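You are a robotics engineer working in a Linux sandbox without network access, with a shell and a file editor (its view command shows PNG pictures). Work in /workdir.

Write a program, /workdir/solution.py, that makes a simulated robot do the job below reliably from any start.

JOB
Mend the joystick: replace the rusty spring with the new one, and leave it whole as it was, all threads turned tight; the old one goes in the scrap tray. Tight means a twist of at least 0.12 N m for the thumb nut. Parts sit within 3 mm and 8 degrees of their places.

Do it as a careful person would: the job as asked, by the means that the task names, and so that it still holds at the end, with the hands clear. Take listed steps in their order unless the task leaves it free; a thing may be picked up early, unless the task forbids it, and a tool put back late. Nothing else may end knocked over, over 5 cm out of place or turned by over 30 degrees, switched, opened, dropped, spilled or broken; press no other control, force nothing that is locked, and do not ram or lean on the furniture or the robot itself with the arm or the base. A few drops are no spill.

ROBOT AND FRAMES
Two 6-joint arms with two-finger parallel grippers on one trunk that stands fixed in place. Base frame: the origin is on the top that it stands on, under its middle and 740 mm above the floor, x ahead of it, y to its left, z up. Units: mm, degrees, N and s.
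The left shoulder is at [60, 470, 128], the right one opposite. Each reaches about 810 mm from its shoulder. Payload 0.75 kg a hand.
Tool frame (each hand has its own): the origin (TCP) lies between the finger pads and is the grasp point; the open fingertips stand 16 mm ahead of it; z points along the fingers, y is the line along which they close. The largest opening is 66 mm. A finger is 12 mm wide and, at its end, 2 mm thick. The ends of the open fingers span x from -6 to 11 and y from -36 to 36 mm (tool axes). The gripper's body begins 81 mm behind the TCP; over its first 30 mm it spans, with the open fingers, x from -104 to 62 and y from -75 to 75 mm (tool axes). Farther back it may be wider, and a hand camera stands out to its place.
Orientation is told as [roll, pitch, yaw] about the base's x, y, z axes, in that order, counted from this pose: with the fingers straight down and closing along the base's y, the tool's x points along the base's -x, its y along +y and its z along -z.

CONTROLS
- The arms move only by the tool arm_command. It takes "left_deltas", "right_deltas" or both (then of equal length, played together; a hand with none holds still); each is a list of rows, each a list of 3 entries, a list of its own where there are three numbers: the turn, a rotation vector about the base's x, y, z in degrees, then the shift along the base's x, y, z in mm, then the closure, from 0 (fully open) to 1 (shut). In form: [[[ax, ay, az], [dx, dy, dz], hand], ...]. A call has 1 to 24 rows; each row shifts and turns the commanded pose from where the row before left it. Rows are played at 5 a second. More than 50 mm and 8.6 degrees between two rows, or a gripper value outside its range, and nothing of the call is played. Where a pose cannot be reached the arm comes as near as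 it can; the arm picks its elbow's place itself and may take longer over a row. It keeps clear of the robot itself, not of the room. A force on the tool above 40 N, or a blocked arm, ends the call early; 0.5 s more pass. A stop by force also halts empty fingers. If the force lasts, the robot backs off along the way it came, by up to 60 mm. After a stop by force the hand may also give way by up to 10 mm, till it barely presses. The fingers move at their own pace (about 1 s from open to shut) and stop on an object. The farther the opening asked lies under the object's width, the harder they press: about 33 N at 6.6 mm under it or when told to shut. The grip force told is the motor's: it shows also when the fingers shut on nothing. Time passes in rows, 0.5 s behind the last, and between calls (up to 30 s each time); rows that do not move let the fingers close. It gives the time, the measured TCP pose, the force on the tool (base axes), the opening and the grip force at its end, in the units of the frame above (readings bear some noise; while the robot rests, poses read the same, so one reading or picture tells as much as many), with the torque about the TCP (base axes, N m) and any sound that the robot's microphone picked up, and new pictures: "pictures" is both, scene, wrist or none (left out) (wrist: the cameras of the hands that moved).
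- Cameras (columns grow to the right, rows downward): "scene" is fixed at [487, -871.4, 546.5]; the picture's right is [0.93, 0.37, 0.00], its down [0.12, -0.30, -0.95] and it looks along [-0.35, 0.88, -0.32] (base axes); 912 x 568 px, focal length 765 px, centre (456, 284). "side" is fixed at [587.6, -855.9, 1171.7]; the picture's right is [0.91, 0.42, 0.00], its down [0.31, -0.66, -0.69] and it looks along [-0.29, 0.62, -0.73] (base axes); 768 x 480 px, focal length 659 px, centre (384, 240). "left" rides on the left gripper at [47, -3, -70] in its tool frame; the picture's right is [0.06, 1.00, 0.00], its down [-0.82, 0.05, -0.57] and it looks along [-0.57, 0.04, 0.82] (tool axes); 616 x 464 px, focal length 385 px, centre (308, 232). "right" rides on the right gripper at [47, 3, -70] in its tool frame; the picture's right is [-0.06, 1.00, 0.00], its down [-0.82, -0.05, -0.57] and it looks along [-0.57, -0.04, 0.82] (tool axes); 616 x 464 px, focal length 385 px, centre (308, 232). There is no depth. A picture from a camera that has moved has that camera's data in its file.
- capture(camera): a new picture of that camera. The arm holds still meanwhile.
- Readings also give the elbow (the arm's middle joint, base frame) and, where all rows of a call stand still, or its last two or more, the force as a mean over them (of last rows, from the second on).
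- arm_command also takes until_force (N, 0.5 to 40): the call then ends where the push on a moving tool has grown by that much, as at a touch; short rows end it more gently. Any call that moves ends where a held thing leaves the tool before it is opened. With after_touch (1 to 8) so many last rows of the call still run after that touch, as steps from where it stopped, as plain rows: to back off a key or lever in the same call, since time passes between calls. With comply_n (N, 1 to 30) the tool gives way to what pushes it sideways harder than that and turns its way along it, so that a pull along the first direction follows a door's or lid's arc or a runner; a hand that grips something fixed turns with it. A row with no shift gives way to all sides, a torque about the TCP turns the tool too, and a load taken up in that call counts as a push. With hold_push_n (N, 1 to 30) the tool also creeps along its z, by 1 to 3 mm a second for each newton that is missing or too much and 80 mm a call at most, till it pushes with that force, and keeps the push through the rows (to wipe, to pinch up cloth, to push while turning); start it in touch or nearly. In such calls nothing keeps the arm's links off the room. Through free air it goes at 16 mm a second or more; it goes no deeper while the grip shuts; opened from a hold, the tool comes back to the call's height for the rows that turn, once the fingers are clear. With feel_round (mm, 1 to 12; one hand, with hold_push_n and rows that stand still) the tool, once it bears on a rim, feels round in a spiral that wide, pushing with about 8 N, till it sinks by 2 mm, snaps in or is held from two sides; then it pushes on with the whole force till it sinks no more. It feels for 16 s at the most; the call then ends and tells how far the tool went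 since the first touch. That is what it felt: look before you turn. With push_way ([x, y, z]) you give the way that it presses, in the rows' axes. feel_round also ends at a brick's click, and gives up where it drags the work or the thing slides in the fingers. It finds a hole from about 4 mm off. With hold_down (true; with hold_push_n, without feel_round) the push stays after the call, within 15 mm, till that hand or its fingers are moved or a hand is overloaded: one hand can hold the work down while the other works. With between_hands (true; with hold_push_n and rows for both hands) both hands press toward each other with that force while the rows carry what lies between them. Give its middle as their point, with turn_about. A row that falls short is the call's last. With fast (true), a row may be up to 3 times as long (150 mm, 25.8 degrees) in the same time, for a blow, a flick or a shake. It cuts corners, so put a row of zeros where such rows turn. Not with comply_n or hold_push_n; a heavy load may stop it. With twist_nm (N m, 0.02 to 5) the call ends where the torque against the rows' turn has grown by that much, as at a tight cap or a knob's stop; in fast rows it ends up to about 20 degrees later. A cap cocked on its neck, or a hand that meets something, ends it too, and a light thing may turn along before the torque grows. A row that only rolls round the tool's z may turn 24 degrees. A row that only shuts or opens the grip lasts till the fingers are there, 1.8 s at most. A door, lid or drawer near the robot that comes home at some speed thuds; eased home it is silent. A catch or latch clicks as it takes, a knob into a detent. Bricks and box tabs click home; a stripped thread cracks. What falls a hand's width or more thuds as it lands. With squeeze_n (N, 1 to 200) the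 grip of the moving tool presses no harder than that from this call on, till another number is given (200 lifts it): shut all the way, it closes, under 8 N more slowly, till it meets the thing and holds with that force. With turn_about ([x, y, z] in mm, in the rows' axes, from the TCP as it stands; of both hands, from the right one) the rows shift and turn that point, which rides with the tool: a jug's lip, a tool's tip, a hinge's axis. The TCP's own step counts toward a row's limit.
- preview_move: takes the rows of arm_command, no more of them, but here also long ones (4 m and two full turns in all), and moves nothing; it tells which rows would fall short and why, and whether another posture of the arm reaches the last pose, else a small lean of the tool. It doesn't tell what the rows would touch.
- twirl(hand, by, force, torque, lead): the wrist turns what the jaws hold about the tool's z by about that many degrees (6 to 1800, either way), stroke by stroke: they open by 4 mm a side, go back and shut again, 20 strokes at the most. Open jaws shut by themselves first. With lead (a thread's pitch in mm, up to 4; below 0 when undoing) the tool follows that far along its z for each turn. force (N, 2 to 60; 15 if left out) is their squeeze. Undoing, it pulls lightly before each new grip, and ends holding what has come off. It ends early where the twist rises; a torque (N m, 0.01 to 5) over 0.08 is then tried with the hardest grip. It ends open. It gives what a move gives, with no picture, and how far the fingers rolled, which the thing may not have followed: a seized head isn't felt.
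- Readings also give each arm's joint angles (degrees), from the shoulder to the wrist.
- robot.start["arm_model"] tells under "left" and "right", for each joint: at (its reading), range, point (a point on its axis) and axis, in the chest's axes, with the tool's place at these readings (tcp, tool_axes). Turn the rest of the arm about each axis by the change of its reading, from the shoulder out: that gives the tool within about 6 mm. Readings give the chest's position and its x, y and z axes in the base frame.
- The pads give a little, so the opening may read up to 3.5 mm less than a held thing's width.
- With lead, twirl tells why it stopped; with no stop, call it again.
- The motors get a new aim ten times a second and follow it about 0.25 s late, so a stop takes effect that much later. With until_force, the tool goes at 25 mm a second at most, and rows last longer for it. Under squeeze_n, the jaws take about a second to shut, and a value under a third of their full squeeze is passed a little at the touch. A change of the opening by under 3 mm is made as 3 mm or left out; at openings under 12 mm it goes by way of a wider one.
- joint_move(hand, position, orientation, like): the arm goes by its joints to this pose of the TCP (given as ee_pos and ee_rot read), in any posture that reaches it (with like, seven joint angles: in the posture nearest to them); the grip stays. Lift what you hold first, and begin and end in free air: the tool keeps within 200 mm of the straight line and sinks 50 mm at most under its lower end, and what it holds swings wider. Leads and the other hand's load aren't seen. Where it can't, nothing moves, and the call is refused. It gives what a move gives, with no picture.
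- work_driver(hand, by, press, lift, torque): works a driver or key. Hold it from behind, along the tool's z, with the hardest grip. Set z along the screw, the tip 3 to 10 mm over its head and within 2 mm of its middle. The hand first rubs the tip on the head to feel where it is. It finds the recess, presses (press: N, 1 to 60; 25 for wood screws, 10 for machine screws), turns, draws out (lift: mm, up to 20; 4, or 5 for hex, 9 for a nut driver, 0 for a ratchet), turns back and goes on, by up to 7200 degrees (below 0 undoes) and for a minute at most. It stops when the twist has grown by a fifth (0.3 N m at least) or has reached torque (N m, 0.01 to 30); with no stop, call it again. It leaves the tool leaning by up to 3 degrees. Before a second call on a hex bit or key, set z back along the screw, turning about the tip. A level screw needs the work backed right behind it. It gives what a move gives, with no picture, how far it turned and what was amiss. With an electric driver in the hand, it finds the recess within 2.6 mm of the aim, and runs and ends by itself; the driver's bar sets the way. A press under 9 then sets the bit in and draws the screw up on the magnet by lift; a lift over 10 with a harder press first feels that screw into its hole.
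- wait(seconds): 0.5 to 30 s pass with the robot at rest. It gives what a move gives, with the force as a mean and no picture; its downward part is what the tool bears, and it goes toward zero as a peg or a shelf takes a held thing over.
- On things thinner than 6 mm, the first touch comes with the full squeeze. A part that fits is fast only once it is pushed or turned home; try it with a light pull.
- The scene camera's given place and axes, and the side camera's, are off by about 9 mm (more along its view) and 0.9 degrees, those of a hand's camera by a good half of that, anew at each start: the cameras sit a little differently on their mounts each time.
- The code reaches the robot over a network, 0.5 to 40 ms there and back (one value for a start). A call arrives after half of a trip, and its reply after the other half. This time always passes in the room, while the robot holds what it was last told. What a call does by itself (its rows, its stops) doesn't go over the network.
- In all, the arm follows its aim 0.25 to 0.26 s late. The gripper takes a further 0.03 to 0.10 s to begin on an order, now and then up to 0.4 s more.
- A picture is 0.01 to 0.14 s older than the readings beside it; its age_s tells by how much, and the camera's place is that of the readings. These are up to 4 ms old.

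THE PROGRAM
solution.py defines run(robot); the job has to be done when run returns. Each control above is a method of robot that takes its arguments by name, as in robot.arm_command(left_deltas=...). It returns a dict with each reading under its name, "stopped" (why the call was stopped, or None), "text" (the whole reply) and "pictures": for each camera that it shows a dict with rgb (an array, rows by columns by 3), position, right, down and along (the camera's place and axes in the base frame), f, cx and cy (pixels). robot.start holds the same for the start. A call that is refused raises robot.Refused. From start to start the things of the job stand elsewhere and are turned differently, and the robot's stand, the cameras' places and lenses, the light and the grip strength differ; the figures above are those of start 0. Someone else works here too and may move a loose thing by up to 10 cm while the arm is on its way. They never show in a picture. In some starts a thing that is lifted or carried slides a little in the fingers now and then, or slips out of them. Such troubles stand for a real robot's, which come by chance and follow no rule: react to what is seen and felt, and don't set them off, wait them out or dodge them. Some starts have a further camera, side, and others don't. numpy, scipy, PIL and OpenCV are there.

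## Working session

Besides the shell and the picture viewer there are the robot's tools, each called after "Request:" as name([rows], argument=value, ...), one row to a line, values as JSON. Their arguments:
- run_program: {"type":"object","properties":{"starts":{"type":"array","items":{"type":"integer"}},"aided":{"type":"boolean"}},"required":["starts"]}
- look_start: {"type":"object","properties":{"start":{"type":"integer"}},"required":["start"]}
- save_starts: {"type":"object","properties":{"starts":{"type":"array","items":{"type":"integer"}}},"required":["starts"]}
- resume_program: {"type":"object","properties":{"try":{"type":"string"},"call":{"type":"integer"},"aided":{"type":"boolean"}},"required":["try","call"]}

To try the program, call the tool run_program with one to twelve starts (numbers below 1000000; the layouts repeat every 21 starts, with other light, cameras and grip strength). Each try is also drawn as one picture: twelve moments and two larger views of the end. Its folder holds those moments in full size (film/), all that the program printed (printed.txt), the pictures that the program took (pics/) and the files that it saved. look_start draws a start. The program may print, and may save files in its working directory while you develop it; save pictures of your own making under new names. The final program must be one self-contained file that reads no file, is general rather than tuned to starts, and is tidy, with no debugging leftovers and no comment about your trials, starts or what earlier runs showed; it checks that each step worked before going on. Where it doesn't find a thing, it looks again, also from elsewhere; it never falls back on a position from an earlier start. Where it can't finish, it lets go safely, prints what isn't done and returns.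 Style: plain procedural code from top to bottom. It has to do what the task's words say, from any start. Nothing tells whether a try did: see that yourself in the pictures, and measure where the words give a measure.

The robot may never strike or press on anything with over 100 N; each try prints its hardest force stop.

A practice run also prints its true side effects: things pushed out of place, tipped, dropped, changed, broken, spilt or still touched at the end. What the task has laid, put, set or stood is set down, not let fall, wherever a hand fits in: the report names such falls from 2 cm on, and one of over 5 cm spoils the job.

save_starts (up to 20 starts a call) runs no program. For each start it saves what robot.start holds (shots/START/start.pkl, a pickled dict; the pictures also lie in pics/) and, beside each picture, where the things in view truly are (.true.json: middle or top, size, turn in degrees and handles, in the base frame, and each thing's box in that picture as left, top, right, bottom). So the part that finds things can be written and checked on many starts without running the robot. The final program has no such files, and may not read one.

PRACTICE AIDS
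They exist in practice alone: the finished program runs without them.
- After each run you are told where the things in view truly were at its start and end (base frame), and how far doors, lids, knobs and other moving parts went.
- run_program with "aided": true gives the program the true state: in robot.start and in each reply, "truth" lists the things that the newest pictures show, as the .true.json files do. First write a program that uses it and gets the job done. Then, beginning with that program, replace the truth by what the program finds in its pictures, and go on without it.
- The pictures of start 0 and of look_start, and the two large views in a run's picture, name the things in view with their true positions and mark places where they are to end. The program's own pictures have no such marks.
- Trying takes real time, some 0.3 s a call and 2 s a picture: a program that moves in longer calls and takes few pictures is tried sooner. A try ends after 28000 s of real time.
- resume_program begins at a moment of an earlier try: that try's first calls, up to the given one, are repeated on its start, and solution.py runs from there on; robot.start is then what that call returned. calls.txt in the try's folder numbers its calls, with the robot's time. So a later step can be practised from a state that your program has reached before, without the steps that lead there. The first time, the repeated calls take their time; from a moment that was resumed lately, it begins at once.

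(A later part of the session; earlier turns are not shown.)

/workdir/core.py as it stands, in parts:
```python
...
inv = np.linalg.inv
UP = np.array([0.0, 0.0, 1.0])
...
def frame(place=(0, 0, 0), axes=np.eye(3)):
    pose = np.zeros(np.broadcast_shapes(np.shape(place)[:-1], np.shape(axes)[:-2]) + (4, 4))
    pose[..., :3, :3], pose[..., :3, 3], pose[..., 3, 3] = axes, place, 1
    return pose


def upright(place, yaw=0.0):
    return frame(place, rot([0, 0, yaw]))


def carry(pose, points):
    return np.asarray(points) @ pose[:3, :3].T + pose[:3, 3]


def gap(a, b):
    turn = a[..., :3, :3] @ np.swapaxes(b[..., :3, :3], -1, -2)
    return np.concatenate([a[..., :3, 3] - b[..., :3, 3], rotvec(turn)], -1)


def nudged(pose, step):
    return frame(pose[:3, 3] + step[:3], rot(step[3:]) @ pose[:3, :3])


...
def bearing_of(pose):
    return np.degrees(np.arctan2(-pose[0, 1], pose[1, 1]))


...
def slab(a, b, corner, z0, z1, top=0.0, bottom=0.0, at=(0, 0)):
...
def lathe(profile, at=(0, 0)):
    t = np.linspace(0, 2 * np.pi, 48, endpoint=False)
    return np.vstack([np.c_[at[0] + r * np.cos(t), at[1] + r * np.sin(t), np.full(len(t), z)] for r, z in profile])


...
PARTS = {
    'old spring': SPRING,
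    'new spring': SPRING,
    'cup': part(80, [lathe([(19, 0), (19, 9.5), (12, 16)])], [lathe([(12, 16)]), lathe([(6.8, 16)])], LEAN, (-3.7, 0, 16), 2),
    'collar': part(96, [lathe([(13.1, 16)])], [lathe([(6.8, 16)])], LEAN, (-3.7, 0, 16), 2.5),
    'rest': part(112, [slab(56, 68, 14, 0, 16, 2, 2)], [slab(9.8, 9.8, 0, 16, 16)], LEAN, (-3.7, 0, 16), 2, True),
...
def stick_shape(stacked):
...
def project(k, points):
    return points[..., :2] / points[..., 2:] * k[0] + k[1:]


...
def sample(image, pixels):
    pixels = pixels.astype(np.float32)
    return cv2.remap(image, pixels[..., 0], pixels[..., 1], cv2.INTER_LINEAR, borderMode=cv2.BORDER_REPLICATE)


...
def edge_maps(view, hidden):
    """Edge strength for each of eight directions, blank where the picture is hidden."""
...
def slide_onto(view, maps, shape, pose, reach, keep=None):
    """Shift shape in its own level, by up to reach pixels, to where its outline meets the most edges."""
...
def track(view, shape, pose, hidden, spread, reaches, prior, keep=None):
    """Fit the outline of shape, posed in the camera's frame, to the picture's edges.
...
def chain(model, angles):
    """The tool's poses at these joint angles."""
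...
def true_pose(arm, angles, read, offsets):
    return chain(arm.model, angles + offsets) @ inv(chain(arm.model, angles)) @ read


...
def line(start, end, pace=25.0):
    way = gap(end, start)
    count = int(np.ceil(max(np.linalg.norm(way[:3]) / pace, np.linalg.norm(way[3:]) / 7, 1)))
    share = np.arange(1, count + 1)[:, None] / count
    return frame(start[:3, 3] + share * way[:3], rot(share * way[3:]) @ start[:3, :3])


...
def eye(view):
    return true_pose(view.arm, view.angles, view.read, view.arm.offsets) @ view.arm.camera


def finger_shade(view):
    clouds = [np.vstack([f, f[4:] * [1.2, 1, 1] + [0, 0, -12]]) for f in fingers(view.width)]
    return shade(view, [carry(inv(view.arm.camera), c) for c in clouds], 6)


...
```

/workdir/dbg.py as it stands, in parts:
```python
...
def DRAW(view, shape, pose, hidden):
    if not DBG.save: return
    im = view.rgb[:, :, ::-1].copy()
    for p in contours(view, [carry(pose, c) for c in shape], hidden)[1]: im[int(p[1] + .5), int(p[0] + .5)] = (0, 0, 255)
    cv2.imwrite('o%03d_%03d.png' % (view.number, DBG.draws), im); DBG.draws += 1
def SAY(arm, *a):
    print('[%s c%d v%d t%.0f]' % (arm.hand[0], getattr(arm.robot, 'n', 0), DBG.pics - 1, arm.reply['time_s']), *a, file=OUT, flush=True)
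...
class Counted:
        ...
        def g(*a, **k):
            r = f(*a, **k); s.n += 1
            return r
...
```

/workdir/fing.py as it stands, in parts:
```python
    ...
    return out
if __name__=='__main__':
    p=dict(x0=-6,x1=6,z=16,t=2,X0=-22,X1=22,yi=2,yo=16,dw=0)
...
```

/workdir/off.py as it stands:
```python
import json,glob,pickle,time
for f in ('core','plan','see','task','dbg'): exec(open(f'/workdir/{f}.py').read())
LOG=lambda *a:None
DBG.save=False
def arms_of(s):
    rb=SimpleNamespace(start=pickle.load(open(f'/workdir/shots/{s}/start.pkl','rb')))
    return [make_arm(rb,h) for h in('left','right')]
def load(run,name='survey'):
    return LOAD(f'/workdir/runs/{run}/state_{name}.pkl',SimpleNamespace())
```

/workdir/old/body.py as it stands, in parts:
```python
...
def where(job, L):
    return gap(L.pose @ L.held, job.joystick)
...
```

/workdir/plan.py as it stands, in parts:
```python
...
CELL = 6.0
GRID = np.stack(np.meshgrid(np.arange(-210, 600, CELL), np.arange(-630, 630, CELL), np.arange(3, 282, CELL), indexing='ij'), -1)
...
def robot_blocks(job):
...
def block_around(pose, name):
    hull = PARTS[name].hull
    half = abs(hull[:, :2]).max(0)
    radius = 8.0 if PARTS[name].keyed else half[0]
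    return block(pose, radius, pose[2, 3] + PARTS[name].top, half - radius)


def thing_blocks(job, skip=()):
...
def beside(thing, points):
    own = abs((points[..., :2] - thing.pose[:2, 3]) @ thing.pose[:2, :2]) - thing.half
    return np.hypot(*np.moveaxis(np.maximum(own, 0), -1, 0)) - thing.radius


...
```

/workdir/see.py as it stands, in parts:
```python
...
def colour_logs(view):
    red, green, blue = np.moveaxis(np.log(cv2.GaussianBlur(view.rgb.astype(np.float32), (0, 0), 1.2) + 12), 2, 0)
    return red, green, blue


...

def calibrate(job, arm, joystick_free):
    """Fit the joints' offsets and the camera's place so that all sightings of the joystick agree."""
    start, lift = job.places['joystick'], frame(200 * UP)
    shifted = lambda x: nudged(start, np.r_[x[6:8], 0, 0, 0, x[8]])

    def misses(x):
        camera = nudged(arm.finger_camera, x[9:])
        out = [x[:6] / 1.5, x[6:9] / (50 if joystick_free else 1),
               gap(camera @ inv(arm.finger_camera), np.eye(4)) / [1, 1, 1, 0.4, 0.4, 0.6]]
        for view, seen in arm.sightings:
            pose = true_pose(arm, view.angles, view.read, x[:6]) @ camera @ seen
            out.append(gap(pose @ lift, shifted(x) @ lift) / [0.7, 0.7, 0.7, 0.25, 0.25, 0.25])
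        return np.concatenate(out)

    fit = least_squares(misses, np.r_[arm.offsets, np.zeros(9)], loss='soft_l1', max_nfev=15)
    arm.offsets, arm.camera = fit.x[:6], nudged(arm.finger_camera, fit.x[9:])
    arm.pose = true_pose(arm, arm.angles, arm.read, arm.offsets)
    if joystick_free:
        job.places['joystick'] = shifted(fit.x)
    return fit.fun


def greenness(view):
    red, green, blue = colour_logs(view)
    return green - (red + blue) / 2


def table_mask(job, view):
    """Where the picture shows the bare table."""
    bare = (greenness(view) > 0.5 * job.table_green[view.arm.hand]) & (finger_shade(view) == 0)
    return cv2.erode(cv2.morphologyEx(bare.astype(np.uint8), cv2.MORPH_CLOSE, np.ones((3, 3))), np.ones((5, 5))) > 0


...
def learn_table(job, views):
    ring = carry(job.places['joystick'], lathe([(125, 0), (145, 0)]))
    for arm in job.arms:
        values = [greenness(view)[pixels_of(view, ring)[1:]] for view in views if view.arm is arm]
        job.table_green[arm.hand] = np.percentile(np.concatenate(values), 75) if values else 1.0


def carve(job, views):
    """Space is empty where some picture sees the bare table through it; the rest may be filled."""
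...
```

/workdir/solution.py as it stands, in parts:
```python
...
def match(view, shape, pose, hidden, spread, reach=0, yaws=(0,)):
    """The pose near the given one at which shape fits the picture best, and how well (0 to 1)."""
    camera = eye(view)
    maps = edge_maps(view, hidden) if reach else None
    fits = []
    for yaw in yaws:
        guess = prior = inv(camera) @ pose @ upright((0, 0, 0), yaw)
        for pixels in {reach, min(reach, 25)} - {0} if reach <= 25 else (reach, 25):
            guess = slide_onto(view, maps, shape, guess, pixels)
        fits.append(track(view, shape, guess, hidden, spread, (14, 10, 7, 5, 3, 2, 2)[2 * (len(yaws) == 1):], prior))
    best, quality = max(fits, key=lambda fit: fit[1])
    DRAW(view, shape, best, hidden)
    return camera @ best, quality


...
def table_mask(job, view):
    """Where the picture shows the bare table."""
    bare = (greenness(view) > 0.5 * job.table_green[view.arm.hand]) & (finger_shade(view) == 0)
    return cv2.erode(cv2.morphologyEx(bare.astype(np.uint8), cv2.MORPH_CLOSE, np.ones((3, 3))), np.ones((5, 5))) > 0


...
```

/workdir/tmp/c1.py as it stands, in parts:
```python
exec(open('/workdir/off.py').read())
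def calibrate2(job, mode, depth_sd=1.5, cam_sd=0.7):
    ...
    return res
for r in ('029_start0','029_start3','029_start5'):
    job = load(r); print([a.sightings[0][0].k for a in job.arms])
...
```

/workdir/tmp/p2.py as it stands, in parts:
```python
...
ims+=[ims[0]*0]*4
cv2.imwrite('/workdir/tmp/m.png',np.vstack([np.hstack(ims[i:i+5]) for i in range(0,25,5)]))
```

```bash
cd /workdir && python3 - <<'EOF'
s=open('see.py').read()
a=s.index('def calibrate('); b=s.index('def greenness(')
s=s[:a]+'''def calibrate(job):
    """Fit the joints' offsets and the cameras' places so that all sightings of the joystick agree."""
    lift, start, data = frame(200 * UP), job.places['joystick'], []
    shifted = lambda x: nudged(start, np.r_[x[:2], 0, 0, 0, x[2]])
    arms = [arm for arm in job.arms if arm.sightings]
    for arm in arms:
        angles, reads, seen = (np.array(x) for x in zip(*[(v.angles, v.read, pose @ lift) for v, pose in arm.sightings]))
        data.append((arm, angles, inv(chain(arm.model, angles)) @ reads, seen))

    def misses(x):
        out = []
        for (arm, angles, bias, seen), own in zip(data, x[3:].reshape(-1, 13)):
            offsets, camera, depth_scale = own[:6], nudged(arm.finger_camera, own[6:12]), 1 + own[12] / 100
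            expected = inv(chain(arm.model, angles + offsets) @ bias @ camera) @ shifted(x) @ lift
            expected[:, 2, 3] *= depth_scale
            out += [(gap(seen, expected) / [0.7, 0.7, 1.5, 0.25, 0.25, 0.25]).ravel(), offsets / 2,
                    own[6:] / [0.5, 0.5, 0.5, 0.4, 0.4, 0.6, 1.5]]
        return np.concatenate(out)

    fit = least_squares(misses, np.r_[0, 0, 0, np.ravel([np.r_[arm.offsets, np.zeros(7)] for arm in arms])],
                        loss='soft_l1', max_nfev=25)
    job.places['joystick'] = shifted(fit.x)
    for arm, own in zip(arms, fit.x[3:].reshape(-1, 13)):
        arm.offsets, arm.camera = own[:6], nudged(arm.finger_camera, own[6:12])
        arm.pose = true_pose(arm, arm.angles, arm.read, arm.offsets)


def orange_key(sightings, yaw):
    """How orange the pictures are where the base's orange key lies if the joystick is turned by yaw."""
    total = 0.0
    for view, pose in sightings:
        red, _, blue = colour_logs(view)
        key = carry(pose @ upright((0, 0, 0), yaw), slab(9, 6, 1, 39.3, 39.3, at=(-16, -56.4)))
        total += np.median(sample(red - blue, project(view.k, key)[None]))
    return total


'''+s[b:]
open('see.py','w').write(s)
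EOF
cat > tmp/c2.py <<'EOF'
exec(open('/workdir/off.py').read())
ims=[]
for r in ('029_start0','029_start3','029_start5'):
    job = load(r); calibrate(job); S=[s for a in job.arms for s in a.sightings]
    print(orange_key(S,0), orange_key(S,180), [ (round(float(orange_key([s],0)),1), round(float(orange_key([s],180)),1)) for s in S])
    t=time.time(); learn_table(job, job.views); f=carve(job, job.views); print(job.table_green, time.time()-t)
    h=(f*(GRID[...,2]+3)).max(2)
    im=cv2.applyColorMap((h*0.9).astype(np.uint8),cv2.COLORMAP_JET); im[h==0]=255
    im=cv2.resize(im,None,fx=4,fy=4,interpolation=0)
    for n in range(-200,600,100): cv2.putText(im,str(n),(2,int((n+210)/1.5)),0,.4,(0,0,0))
    for n in range(-600,630,100): cv2.putText(im,str(n),(int((n+630)/1.5),12),0,.4,(0,0,0))
    ims.append(im)
    if r=='029_start3':
        vs=[np.hstack([cv2.resize(v.rgb[:,:,::-1],None,fx=.5,fy=.5),cv2.resize(np.dstack([table_mask(job,v).astype(np.uint8)*255]*3),None,fx=.5,fy=.5)]) for v in job.views[:12]]
        cv2.imwrite('tmp/m1.png',np.vstack([np.hstack(vs[i:i+3]) for i in range(0,12,3)]))
cv2.imwrite('tmp/m.png',np.vstack([np.hstack(ims[:2]),np.hstack([ims[2],ims[2]*0])]))
EOF
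python3 tmp/c2.py
```

```text
7.643416 -0.5214154 [(0.7, -0.0), (0.7, -0.1), (-0.0, -0.1), (0.6, -0.0), (0.5, -0.0), (0.7, -0.1), (-0.5, -0.1), (0.9, -0.0), (0.9, -0.0), (1.0, -0.0), (1.1, -0.0), (0.8, -0.0)]
{'left': np.float32(0.11724365), 'right': np.float32(0.12649763)} 2.3262782096862793
8.66557 -0.43412474 [(0.8, -0.0), (0.8, -0.0), (1.2, -0.1), (1.2, -0.0), (1.1, -0.0), (1.0, -0.0), (1.0, -0.5), (-0.4, 0.1), (1.0, 0.1), (0.9, 0.1)]
{'left': np.float32(0.16142976), 'right': np.float32(0.12101805)} 1.9788281917572021
-1.2803164 10.118519 [(-0.1, 0.9), (-0.1, 0.8), (-0.1, 1.2), (-0.0, 1.1), (-0.1, 1.1), (-0.1, 1.0), (-0.5, 1.0), (-0.1, -0.2), (-0.1, 1.0), (-0.1, 0.8), (-0.1, 0.6), (-0.1, 0.9)]
{'left': np.float32(0.14662647), 'right': np.float32(0.12551975)} 2.2431492805480957
```

View /workdir/tmp/m.png

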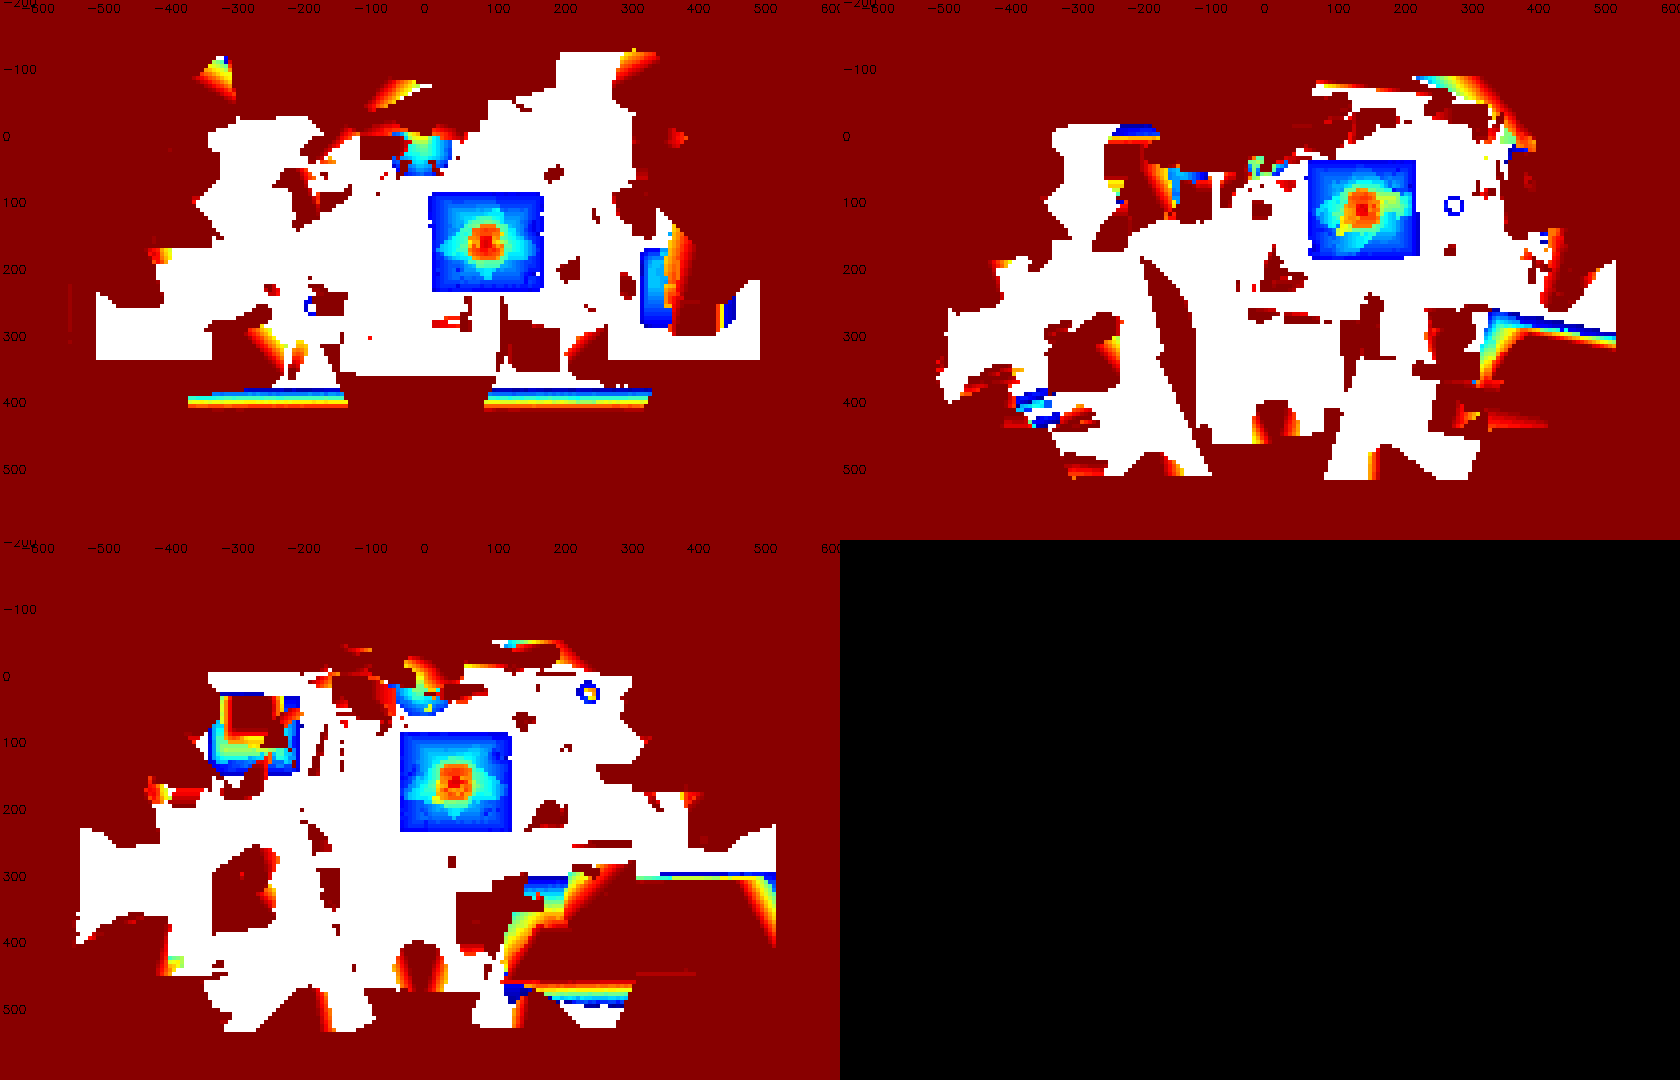

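View /workdir/tmp/m1.png

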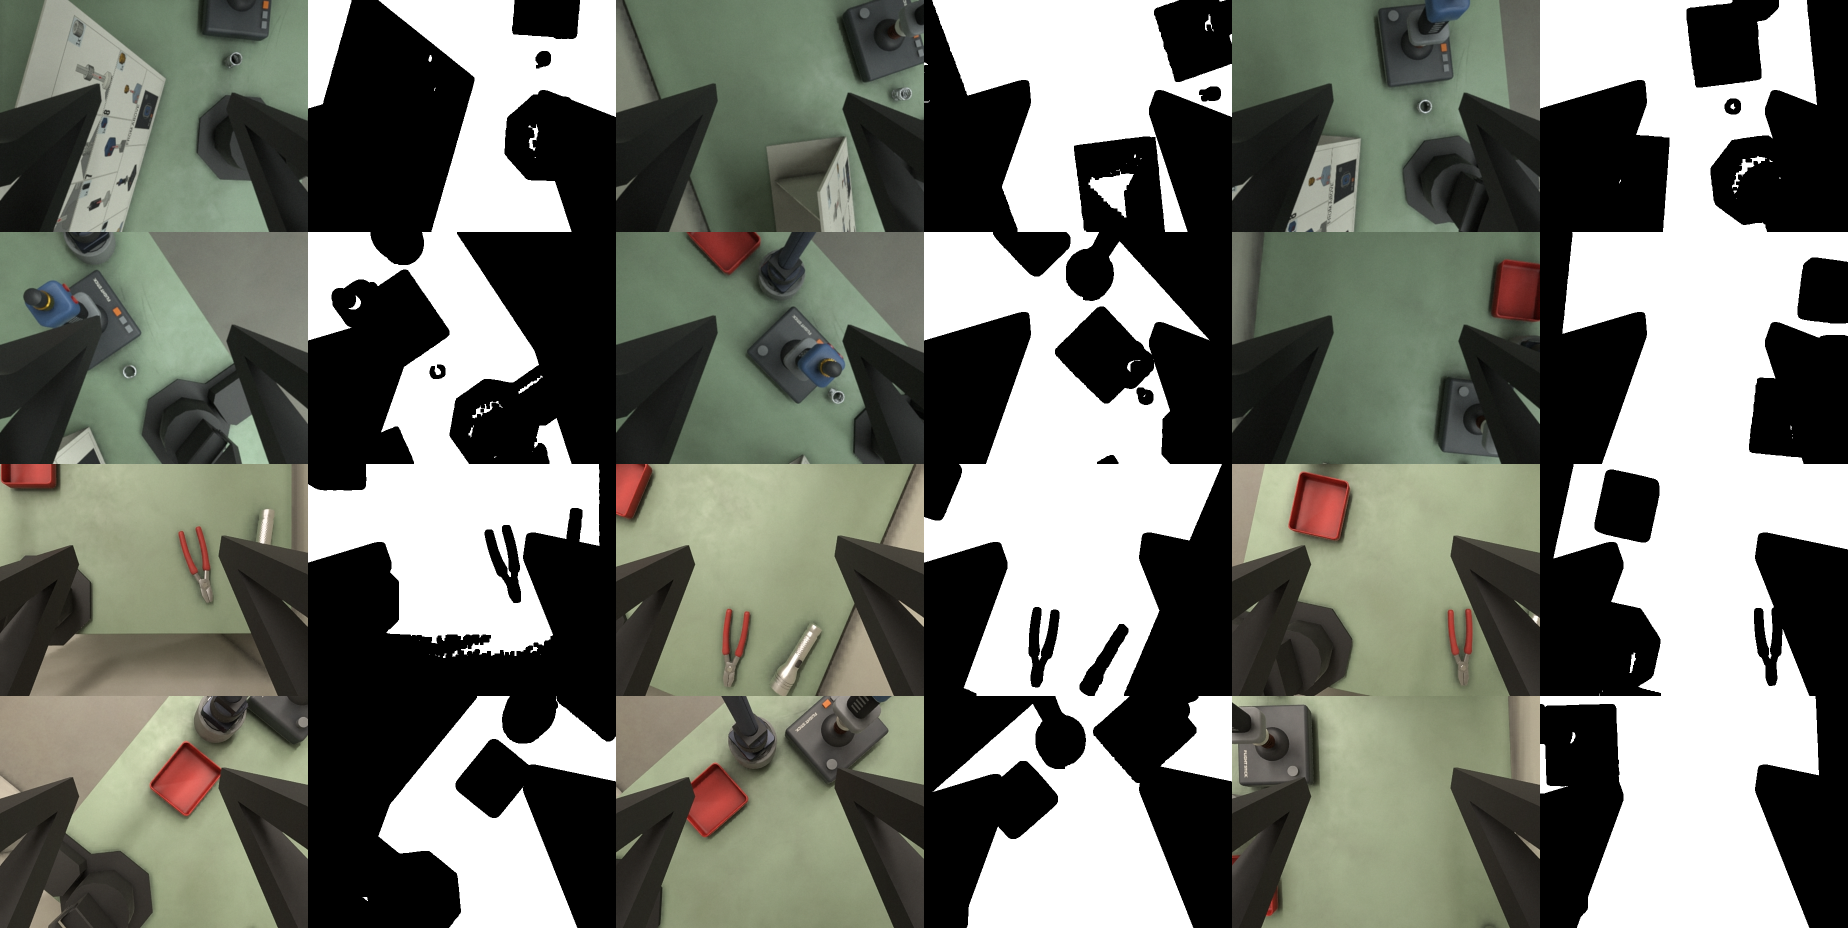

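```bash
cd /workdir && cat > tmp/c3.py <<'EOF'
exec(open('/workdir/off.py').read())
ims=[]
for s in range(40):
    st=pickle.load(open(f'/workdir/shots/{s}/start.pkl','rb'))
    row=[]
    for h in('left','right'):
        v=SimpleNamespace(rgb=st['pictures'][h]['rgb']); g=greenness(v); r,_,b=colour_logs(v)
        bright=v.rgb.mean(2)>70
        hist,e=np.histogram(g[bright],np.arange(-0.1,0.3,0.01))
        im=cv2.resize(v.rgb[:,:,::-1],(154,116)); hi=np.full((50,154,3),255,np.uint8)
        for i,c in enumerate(hist): cv2.line(hi,(int(i*3.9),49),(int(i*3.9),49-int(48*np.sqrt(c/hist.max()))),(0,0,255) if i%10==0 else (0,0,0),2)
        row.append(np.vstack([im,hi]))
    ims.append(np.hstack(row))
cv2.imwrite('tmp/m.png',np.vstack([np.hstack(ims[i:i+5]) for i in range(0,30,5)]))
EOF
python3 tmp/c3.py
```

```text
(no output)
```

View /workdir/tmp/m.png

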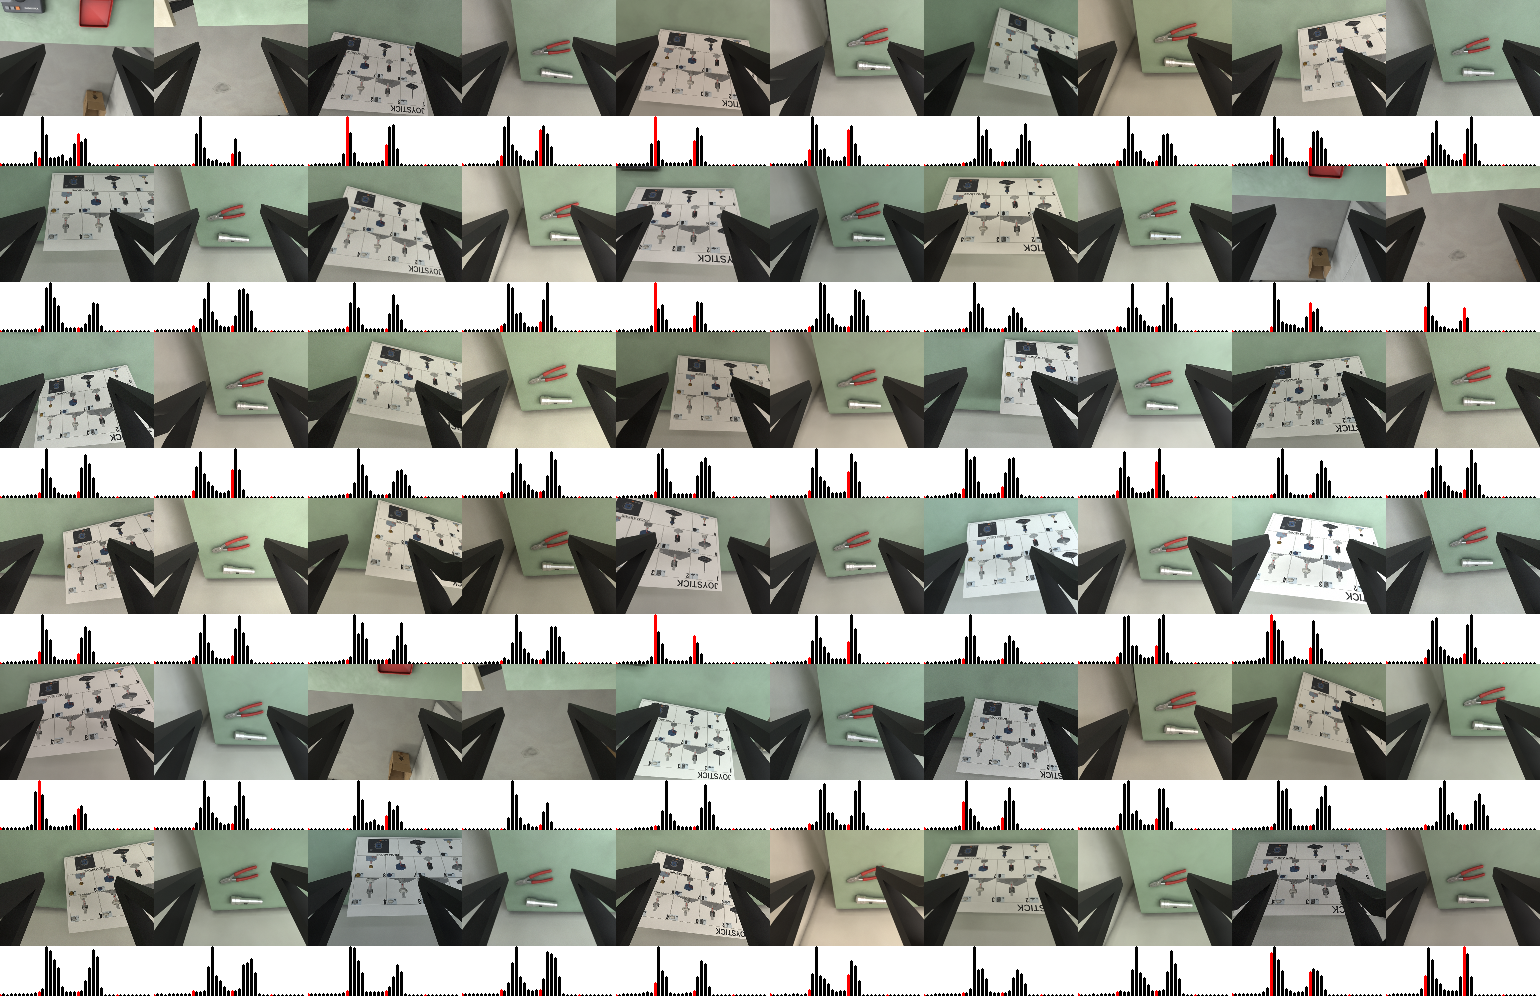

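```bash
cd /workdir && cp see.py old/see3.py && cp task.py old/task3.py && cp plan.py old/plan3.py && cat > see.py <<'EOF'


# ---------------------------------------------------------------- finding things

GAZE = np.array([-0.57, 0.0, 0.82])


def match(view, shape, pose, hidden, spread, reach=0, yaws=(0,)):
    """The pose near the given one at which shape fits the picture best, and how well (0 to 1)."""
    camera = eye(view)
    maps = edge_maps(view, hidden) if reach else None
    fits = []
    for yaw in yaws:
        guess = prior = inv(camera) @ pose @ upright((0, 0, 0), yaw)
        for pixels in [reach] * (reach > 0) + [25] * (reach > 25):
            guess = slide_onto(view, maps, shape, guess, pixels)
        fits.append(track(view, shape, guess, hidden, spread, (14, 10, 7, 5, 3, 2, 2)[2 * (len(yaws) == 1):], prior))
    best, quality = max(fits, key=lambda fit: fit[1])
    DRAW(view, shape, best, hidden)
    return camera @ best, quality


def on_table(pose):
    return upright(pose[:3, 3] * [1, 1, 0], bearing_of(pose))


def colour_logs(view):
    return np.moveaxis(np.log(cv2.GaussianBlur(view.rgb.astype(np.float32), (0, 0), 1.2) + 12), 2, 0)


def blue_mask(view):
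    red, green, blue = colour_logs(view)
    return (blue - red > 0.45) & (green - red > 0.15) & (blue > np.log(60))


def red_mask(view):
    red, green, blue = colour_logs(view)
    return (red - green > 0.4) & (red - blue > 0.4)


def greenness(view):
    red, green, blue = colour_logs(view)
    return green - (red + blue) / 2


def pixels_of(view, points):
    own = carry(inv(eye(view)), points)
    at = np.round(project(view.k, np.where(own[..., 2:] > 20, own, [1e4, 0, 1]))).astype(int)
    inside = (at >= 0).all(-1) & (at < view.image.shape[1::-1]).all(-1)
    return inside, at[inside][:, 1], at[inside][:, 0]


def learn_table(job, arm):
    ring = carry(job.places['joystick'], lathe([(125, 0), (145, 0), (165, 0)]))
    values = [greenness(view)[pixels_of(view, ring)[1:]] for view in job.views if view.arm is arm]
    arm.table_green = np.percentile(np.concatenate(values), 75)


def table_mask(view):
    """Where the picture shows the bare table."""
    bare = ((greenness(view) > view.arm.table_green - 0.05) & (finger_shade(view) == 0)).astype(np.uint8)
    bare = cv2.erode(cv2.morphologyEx(bare, cv2.MORPH_CLOSE, np.ones((3, 3))), np.ones((5, 5)))
    _, labels, stats, _ = cv2.connectedComponentsWithStats(bare)
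    return (labels > 0) & (stats[labels, cv2.CC_STAT_AREA] > 6000)


def patches(view, mask, height):
    """The mask's patches as (area, place), were they lying at that height."""
    mask = cv2.morphologyEx(mask.astype(np.uint8), cv2.MORPH_OPEN, np.ones((3, 3)))
    _, _, stats, middles = cv2.connectedComponentsWithStats(mask)
    camera, found = eye(view), []
    for middle, area in zip(middles[1:], stats[1:, cv2.CC_STAT_AREA]):
        ray = camera[:3, :3] @ np.r_[(middle - view.k[1:]) / view.k[0], 1]
        depth = (height - camera[2, 3]) / min(ray[2], -0.01)
        if 0 < depth < 900:
            found.append((area * (depth / view.k[0]) ** 2 / -ray[2], (camera[:3, 3] + depth * ray) * [1, 1, 0]))
    return found


def best_fit(shape, hints, spread, yaws):
    """Try shape at each hinted (view, place), the most central first; the best fit as (quality, pose)."""
    off_centre = lambda hint: np.linalg.norm(project(hint[0].k, carry(inv(eye(hint[0])), hint[1])) - [308, 150])
    best = (0.0, None)
    for view, place in sorted(hints, key=off_centre)[:12]:
        pose, quality = match(view, shape, upright(place), finger_shade(view), spread, 30, yaws)
        SAY(view.arm, 'hint v%d' % view.number, place, 'q %.2f' % quality, pose[:3, 3], round(bearing_of(pose)))
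        best = max(best, (quality, pose), key=lambda fit: fit[0])
        if quality > 0.85:
            break
    return best


def find_loose(job, views, name):
    """Look for a thing among the patches on the table that no other thing accounts for."""
    part = PARTS[name]
    others = robot_blocks(job) + [block_around(pose, other) for other, pose in job.places.items() if other != name]
    hints = []
    for view in views:
        mask = red_mask(view) if name == 'tray' else ~table_mask(view)
        hints += [(view, place) for area, place in patches(view, mask, part.top / 2)
                  if 1.5 < area / part.radius ** 2 < 12 + 4 * part.top / part.radius
                  and min(beside(thing, place) for thing in others if thing.bottom < 0) > 0]
    yaws = range(0, 360 if name == 'head' else 180, 20) if part.keyed else (0,)
    quality, pose = best_fit(part.shape, hints, [20, 20, 4, 1, 1, 10 if part.keyed else 0.01], yaws)
    if quality > 0.45:
        job.places[name] = on_table(pose)
    return quality > 0.45


def find_joystick(job, views):
    hints = [(view, place) for view in views for area, place in patches(view, blue_mask(view), 212) if area > 700]
    quality, pose = best_fit(stick_shape(job.stacked), hints, [30, 30, 20, 4, 4, 10], range(0, 360, 15))
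    if quality > 0.55:
        job.places['joystick'] = on_table(pose @ frame(150 * UP))
    return quality > 0.55


def orange_key(sightings, yaw):
    """How orange the pictures are where the base's orange key lies if the joystick is turned by yaw."""
    total = 0.0
    for view, pose in sightings:
        red, _, blue = colour_logs(view)
        key = carry(pose @ upright((0, 0, 0), yaw), slab(9, 6, 1, 39.3, 39.3, at=(-16, -56.4)))
        total += np.median(sample(red - blue, project(view.k, key)[None]))
    return total


def calibrate(job):
    """Fit the joints' offsets and the cameras' places so that all sightings of the joystick agree."""
    lift, start, data = frame(200 * UP), job.places['joystick'], []
    shifted = lambda x: nudged(start, np.r_[x[:2], 0, 0, 0, x[2]])
    arms = [arm for arm in job.arms if arm.sightings]
    for arm in arms:
        angles, reads, seen = (np.array(x) for x in zip(*[(v.angles, v.read, pose @ lift) for v, pose in arm.sightings]))
        data.append((arm, angles, inv(chain(arm.model, angles)) @ reads, seen))

    def misses(x):
        out = []
        for (arm, angles, bias, seen), own in zip(data, x[3:].reshape(-1, 13)):
            offsets, camera, depth_scale = own[:6], nudged(arm.finger_camera, own[6:12]), 1 + own[12] / 100
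            expected = inv(chain(arm.model, angles + offsets) @ bias @ camera) @ shifted(x) @ lift
            expected[:, 2, 3] *= depth_scale
            out += [(gap(seen, expected) / [0.7, 0.7, 1.5, 0.25, 0.25, 0.25]).ravel(), offsets / 2,
                    own[6:] / [0.5, 0.5, 0.5, 0.4, 0.4, 0.6, 1.5]]
        return np.concatenate(out)

    fit = least_squares(misses, np.r_[0, 0, 0, np.ravel([np.r_[arm.offsets, np.zeros(7)] for arm in arms])],
                        loss='soft_l1', max_nfev=25)
    job.places['joystick'] = shifted(fit.x)
    for arm, own in zip(arms, fit.x[3:].reshape(-1, 13)):
        arm.offsets, arm.camera = own[:6], nudged(arm.finger_camera, own[6:12])
        arm.pose = true_pose(arm, arm.angles, arm.read, arm.offsets)


def map_clutter(job):
    """Space is empty where a picture sees the bare table through it, and so is all above an empty place."""
    filled = np.ones(GRID.shape[:3], bool)
    for view in job.views:
        index = np.nonzero(filled)
        inside, rows, columns = pixels_of(view, GRID[index])
        inside[inside] = table_mask(view)[rows, columns]
        filled[tuple(i[inside] for i in index)] = False
    ground = filled[:, :, 0]
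    for thing in robot_blocks(job) + [block_around(pose, name) for name, pose in job.places.items()]:
        ground = ground & (beside(thing, GRID[:, :, 0]) > 14)
    ground = cv2.morphologyEx(ground.astype(np.uint8), cv2.MORPH_OPEN, np.ones((2, 2))) > 0
    job.clutter = distance_transform_edt(~(filled & ground[:, :, None])) * CELL
EOF
cat > tmp/c2.py <<'EOF'
exec(open('/workdir/off.py').read())
ims=[]
def show(job):
    h=((job.clutter==0)*(GRID[...,2]+3)).max(2)
    im=cv2.applyColorMap((h*0.9).astype(np.uint8),cv2.COLORMAP_JET); im[h==0]=255
    for b in robot_blocks(job)+thing_blocks(job): im[(beside(b,GRID[:,:,0])<0)&(b.bottom<0)]=120
    im=cv2.resize(im,None,fx=4,fy=4,interpolation=0)
    for n in range(-200,600,100): cv2.putText(im,str(n),(2,int((n+210)/1.5)),0,.4,(0,0,0))
    for n in range(-600,630,100): cv2.putText(im,str(n),(int((n+630)/1.5),12),0,.4,(0,0,0))
    return im
if __name__=='__main__':
  for r in ('029_start0','029_start3','029_start5'):
    job = load(r); calibrate(job)
    for a in job.arms: learn_table(job,a); print(a.table_green)
    t=time.time()
    print(find_loose(job,job.views,'tray'), find_loose(job,job.views,'new spring'), time.time()-t)
    map_clutter(job); print(time.time()-t)
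    ims.append(show(job))
  cv2.imwrite('tmp/m.png',np.vstack([np.hstack(ims[:2]),np.hstack([ims[2],ims[2]*0])]))
EOF
python3 tmp/c2.py
```

```text
0.117530346
0.12647986
[l c105 v23 t121] hint v0 [214.7 399.4   0. ] q 0.85 [213.4 398.8 -10. ] 90
[r c105 v23 t170] hint v22 [219.3 392.    0. ] q 1.00 [219.1 398.4  -2.6] 91
[l c105 v23 t121] hint v5 [ 248.4 -161.2    0. ] q 0.67 [ 246.4 -158.7    0. ] 0
[r c105 v23 t170] hint v8 [ 246.9 -159.4    0. ] q 0.77 [ 245.6 -161.6   -0.4] 0
[l c105 v23 t121] hint v18 [ 246.7 -160.7    0. ] q 0.63 [ 245.3 -160.5   -0.3] 0
[l c105 v23 t121] hint v17 [ 248.6 -164.4    0. ] q 0.40 [ 247.  -164.    -0.1] 0
[r c105 v23 t170] hint v7 [ 245.1 -160.1    0. ] q 0.53 [ 244.5 -160.6    0.2] 0
[l c105 v23 t121] hint v15 [ 245.9 -159.9    0. ] q 0.37 [ 239.6 -159.2   -0.2] 0
[r c105 v23 t170] hint v6 [ 246.8 -166.8    0. ] q 0.43 [ 244.4 -158.7    0. ] 0
[l c105 v23 t121] hint v12 [ 248.9 -161.4    0. ] q 0.77 [ 247.6 -161.7   -0.5] 0
[r c105 v23 t170] hint v8 [ 15.5 -52.7   0. ] q 0.13 [ -2.4 -45.    0.5] 0
[l c105 v23 t121] hint v17 [ 331.  -395.5    0. ] q 0.10 [ 329.3 -391.4   -0.4] 0
[r c105 v23 t170] hint v10 [ 250.6 -164.5    0. ] q 0.87 [ 247.4 -162.2   -0.3] 0
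True True 1.7999780178070068
4.262471914291382
0.16213131
0.12139034
[r c95 v21 t154] hint v9 [  33.8 -148.     0. ] q 0.94 [  34.6 -150.6   -3.8] 91
[l c95 v21 t120] hint v2 [ 95.8 288.2   0. ] q 0.43 [ 96.6 287.5  -0.2] 0
[l c95 v21 t120] hint v17 [ 94.2 286.4   0. ] q 0.62 [ 93.6 285.7  -0.8] 0
[l c95 v21 t120] hint v16 [ 97.  286.5   0. ] q 0.59 [ 96.8 286.8  -0.2] 0
[l c95 v21 t120] hint v15 [ 97.  287.5   0. ] q 0.74 [ 97.4 287.4  -0.4] 0
[l c95 v21 t120] hint v14 [ 97.2 288.9   0. ] q 0.55 [ 97.7 287.2   0.1] 0
[l c95 v21 t120] hint v3 [100.  290.7   0. ] q 0.37 [ 99.  289.3  -0.1] 0
[l c95 v21 t120] hint v0 [ 96.9 285.5   0. ] q 0.57 [ 97.4 286.2  -0. ] 0
[l c95 v21 t120] hint v13 [ 96.4 291.7   0. ] q 0.77 [ 95.8 288.8  -0.6] 0
[l c95 v21 t120] hint v18 [ 98.1 290.    0. ] q 0.42 [ 97.5 288.1  -0.3] 0
[l c95 v21 t120] hint v12 [ 94.4 291.2   0. ] q 0.72 [ 94.8 288.6  -0.8] 0
[l c95 v21 t120] hint v1 [ 95.2 286.3   0. ] q 0.78 [ 95.8 285.9  -0.3] 0
[l c95 v21 t120] hint v16 [304.3 349.    0. ] q 0.13 [303.  349.5   0. ] 0
True True 1.6086804866790771
3.723468780517578
0.14699721
0.12555885
[r c104 v23 t169] hint v8 [  81.  -245.1    0. ] q 0.99 [  77.9 -250.7   -6.1] 90
[l c104 v23 t120] hint v3 [ 17.  249.5   0. ] q 0.50 [ 17.5 249.4  -0.5] 0
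[r c104 v23 t169] hint v19 [ 13.  251.3   0. ] q 0.87 [ 13.3 251.   -0.7] 0
True True 0.6115050315856934
3.010957956314087
```

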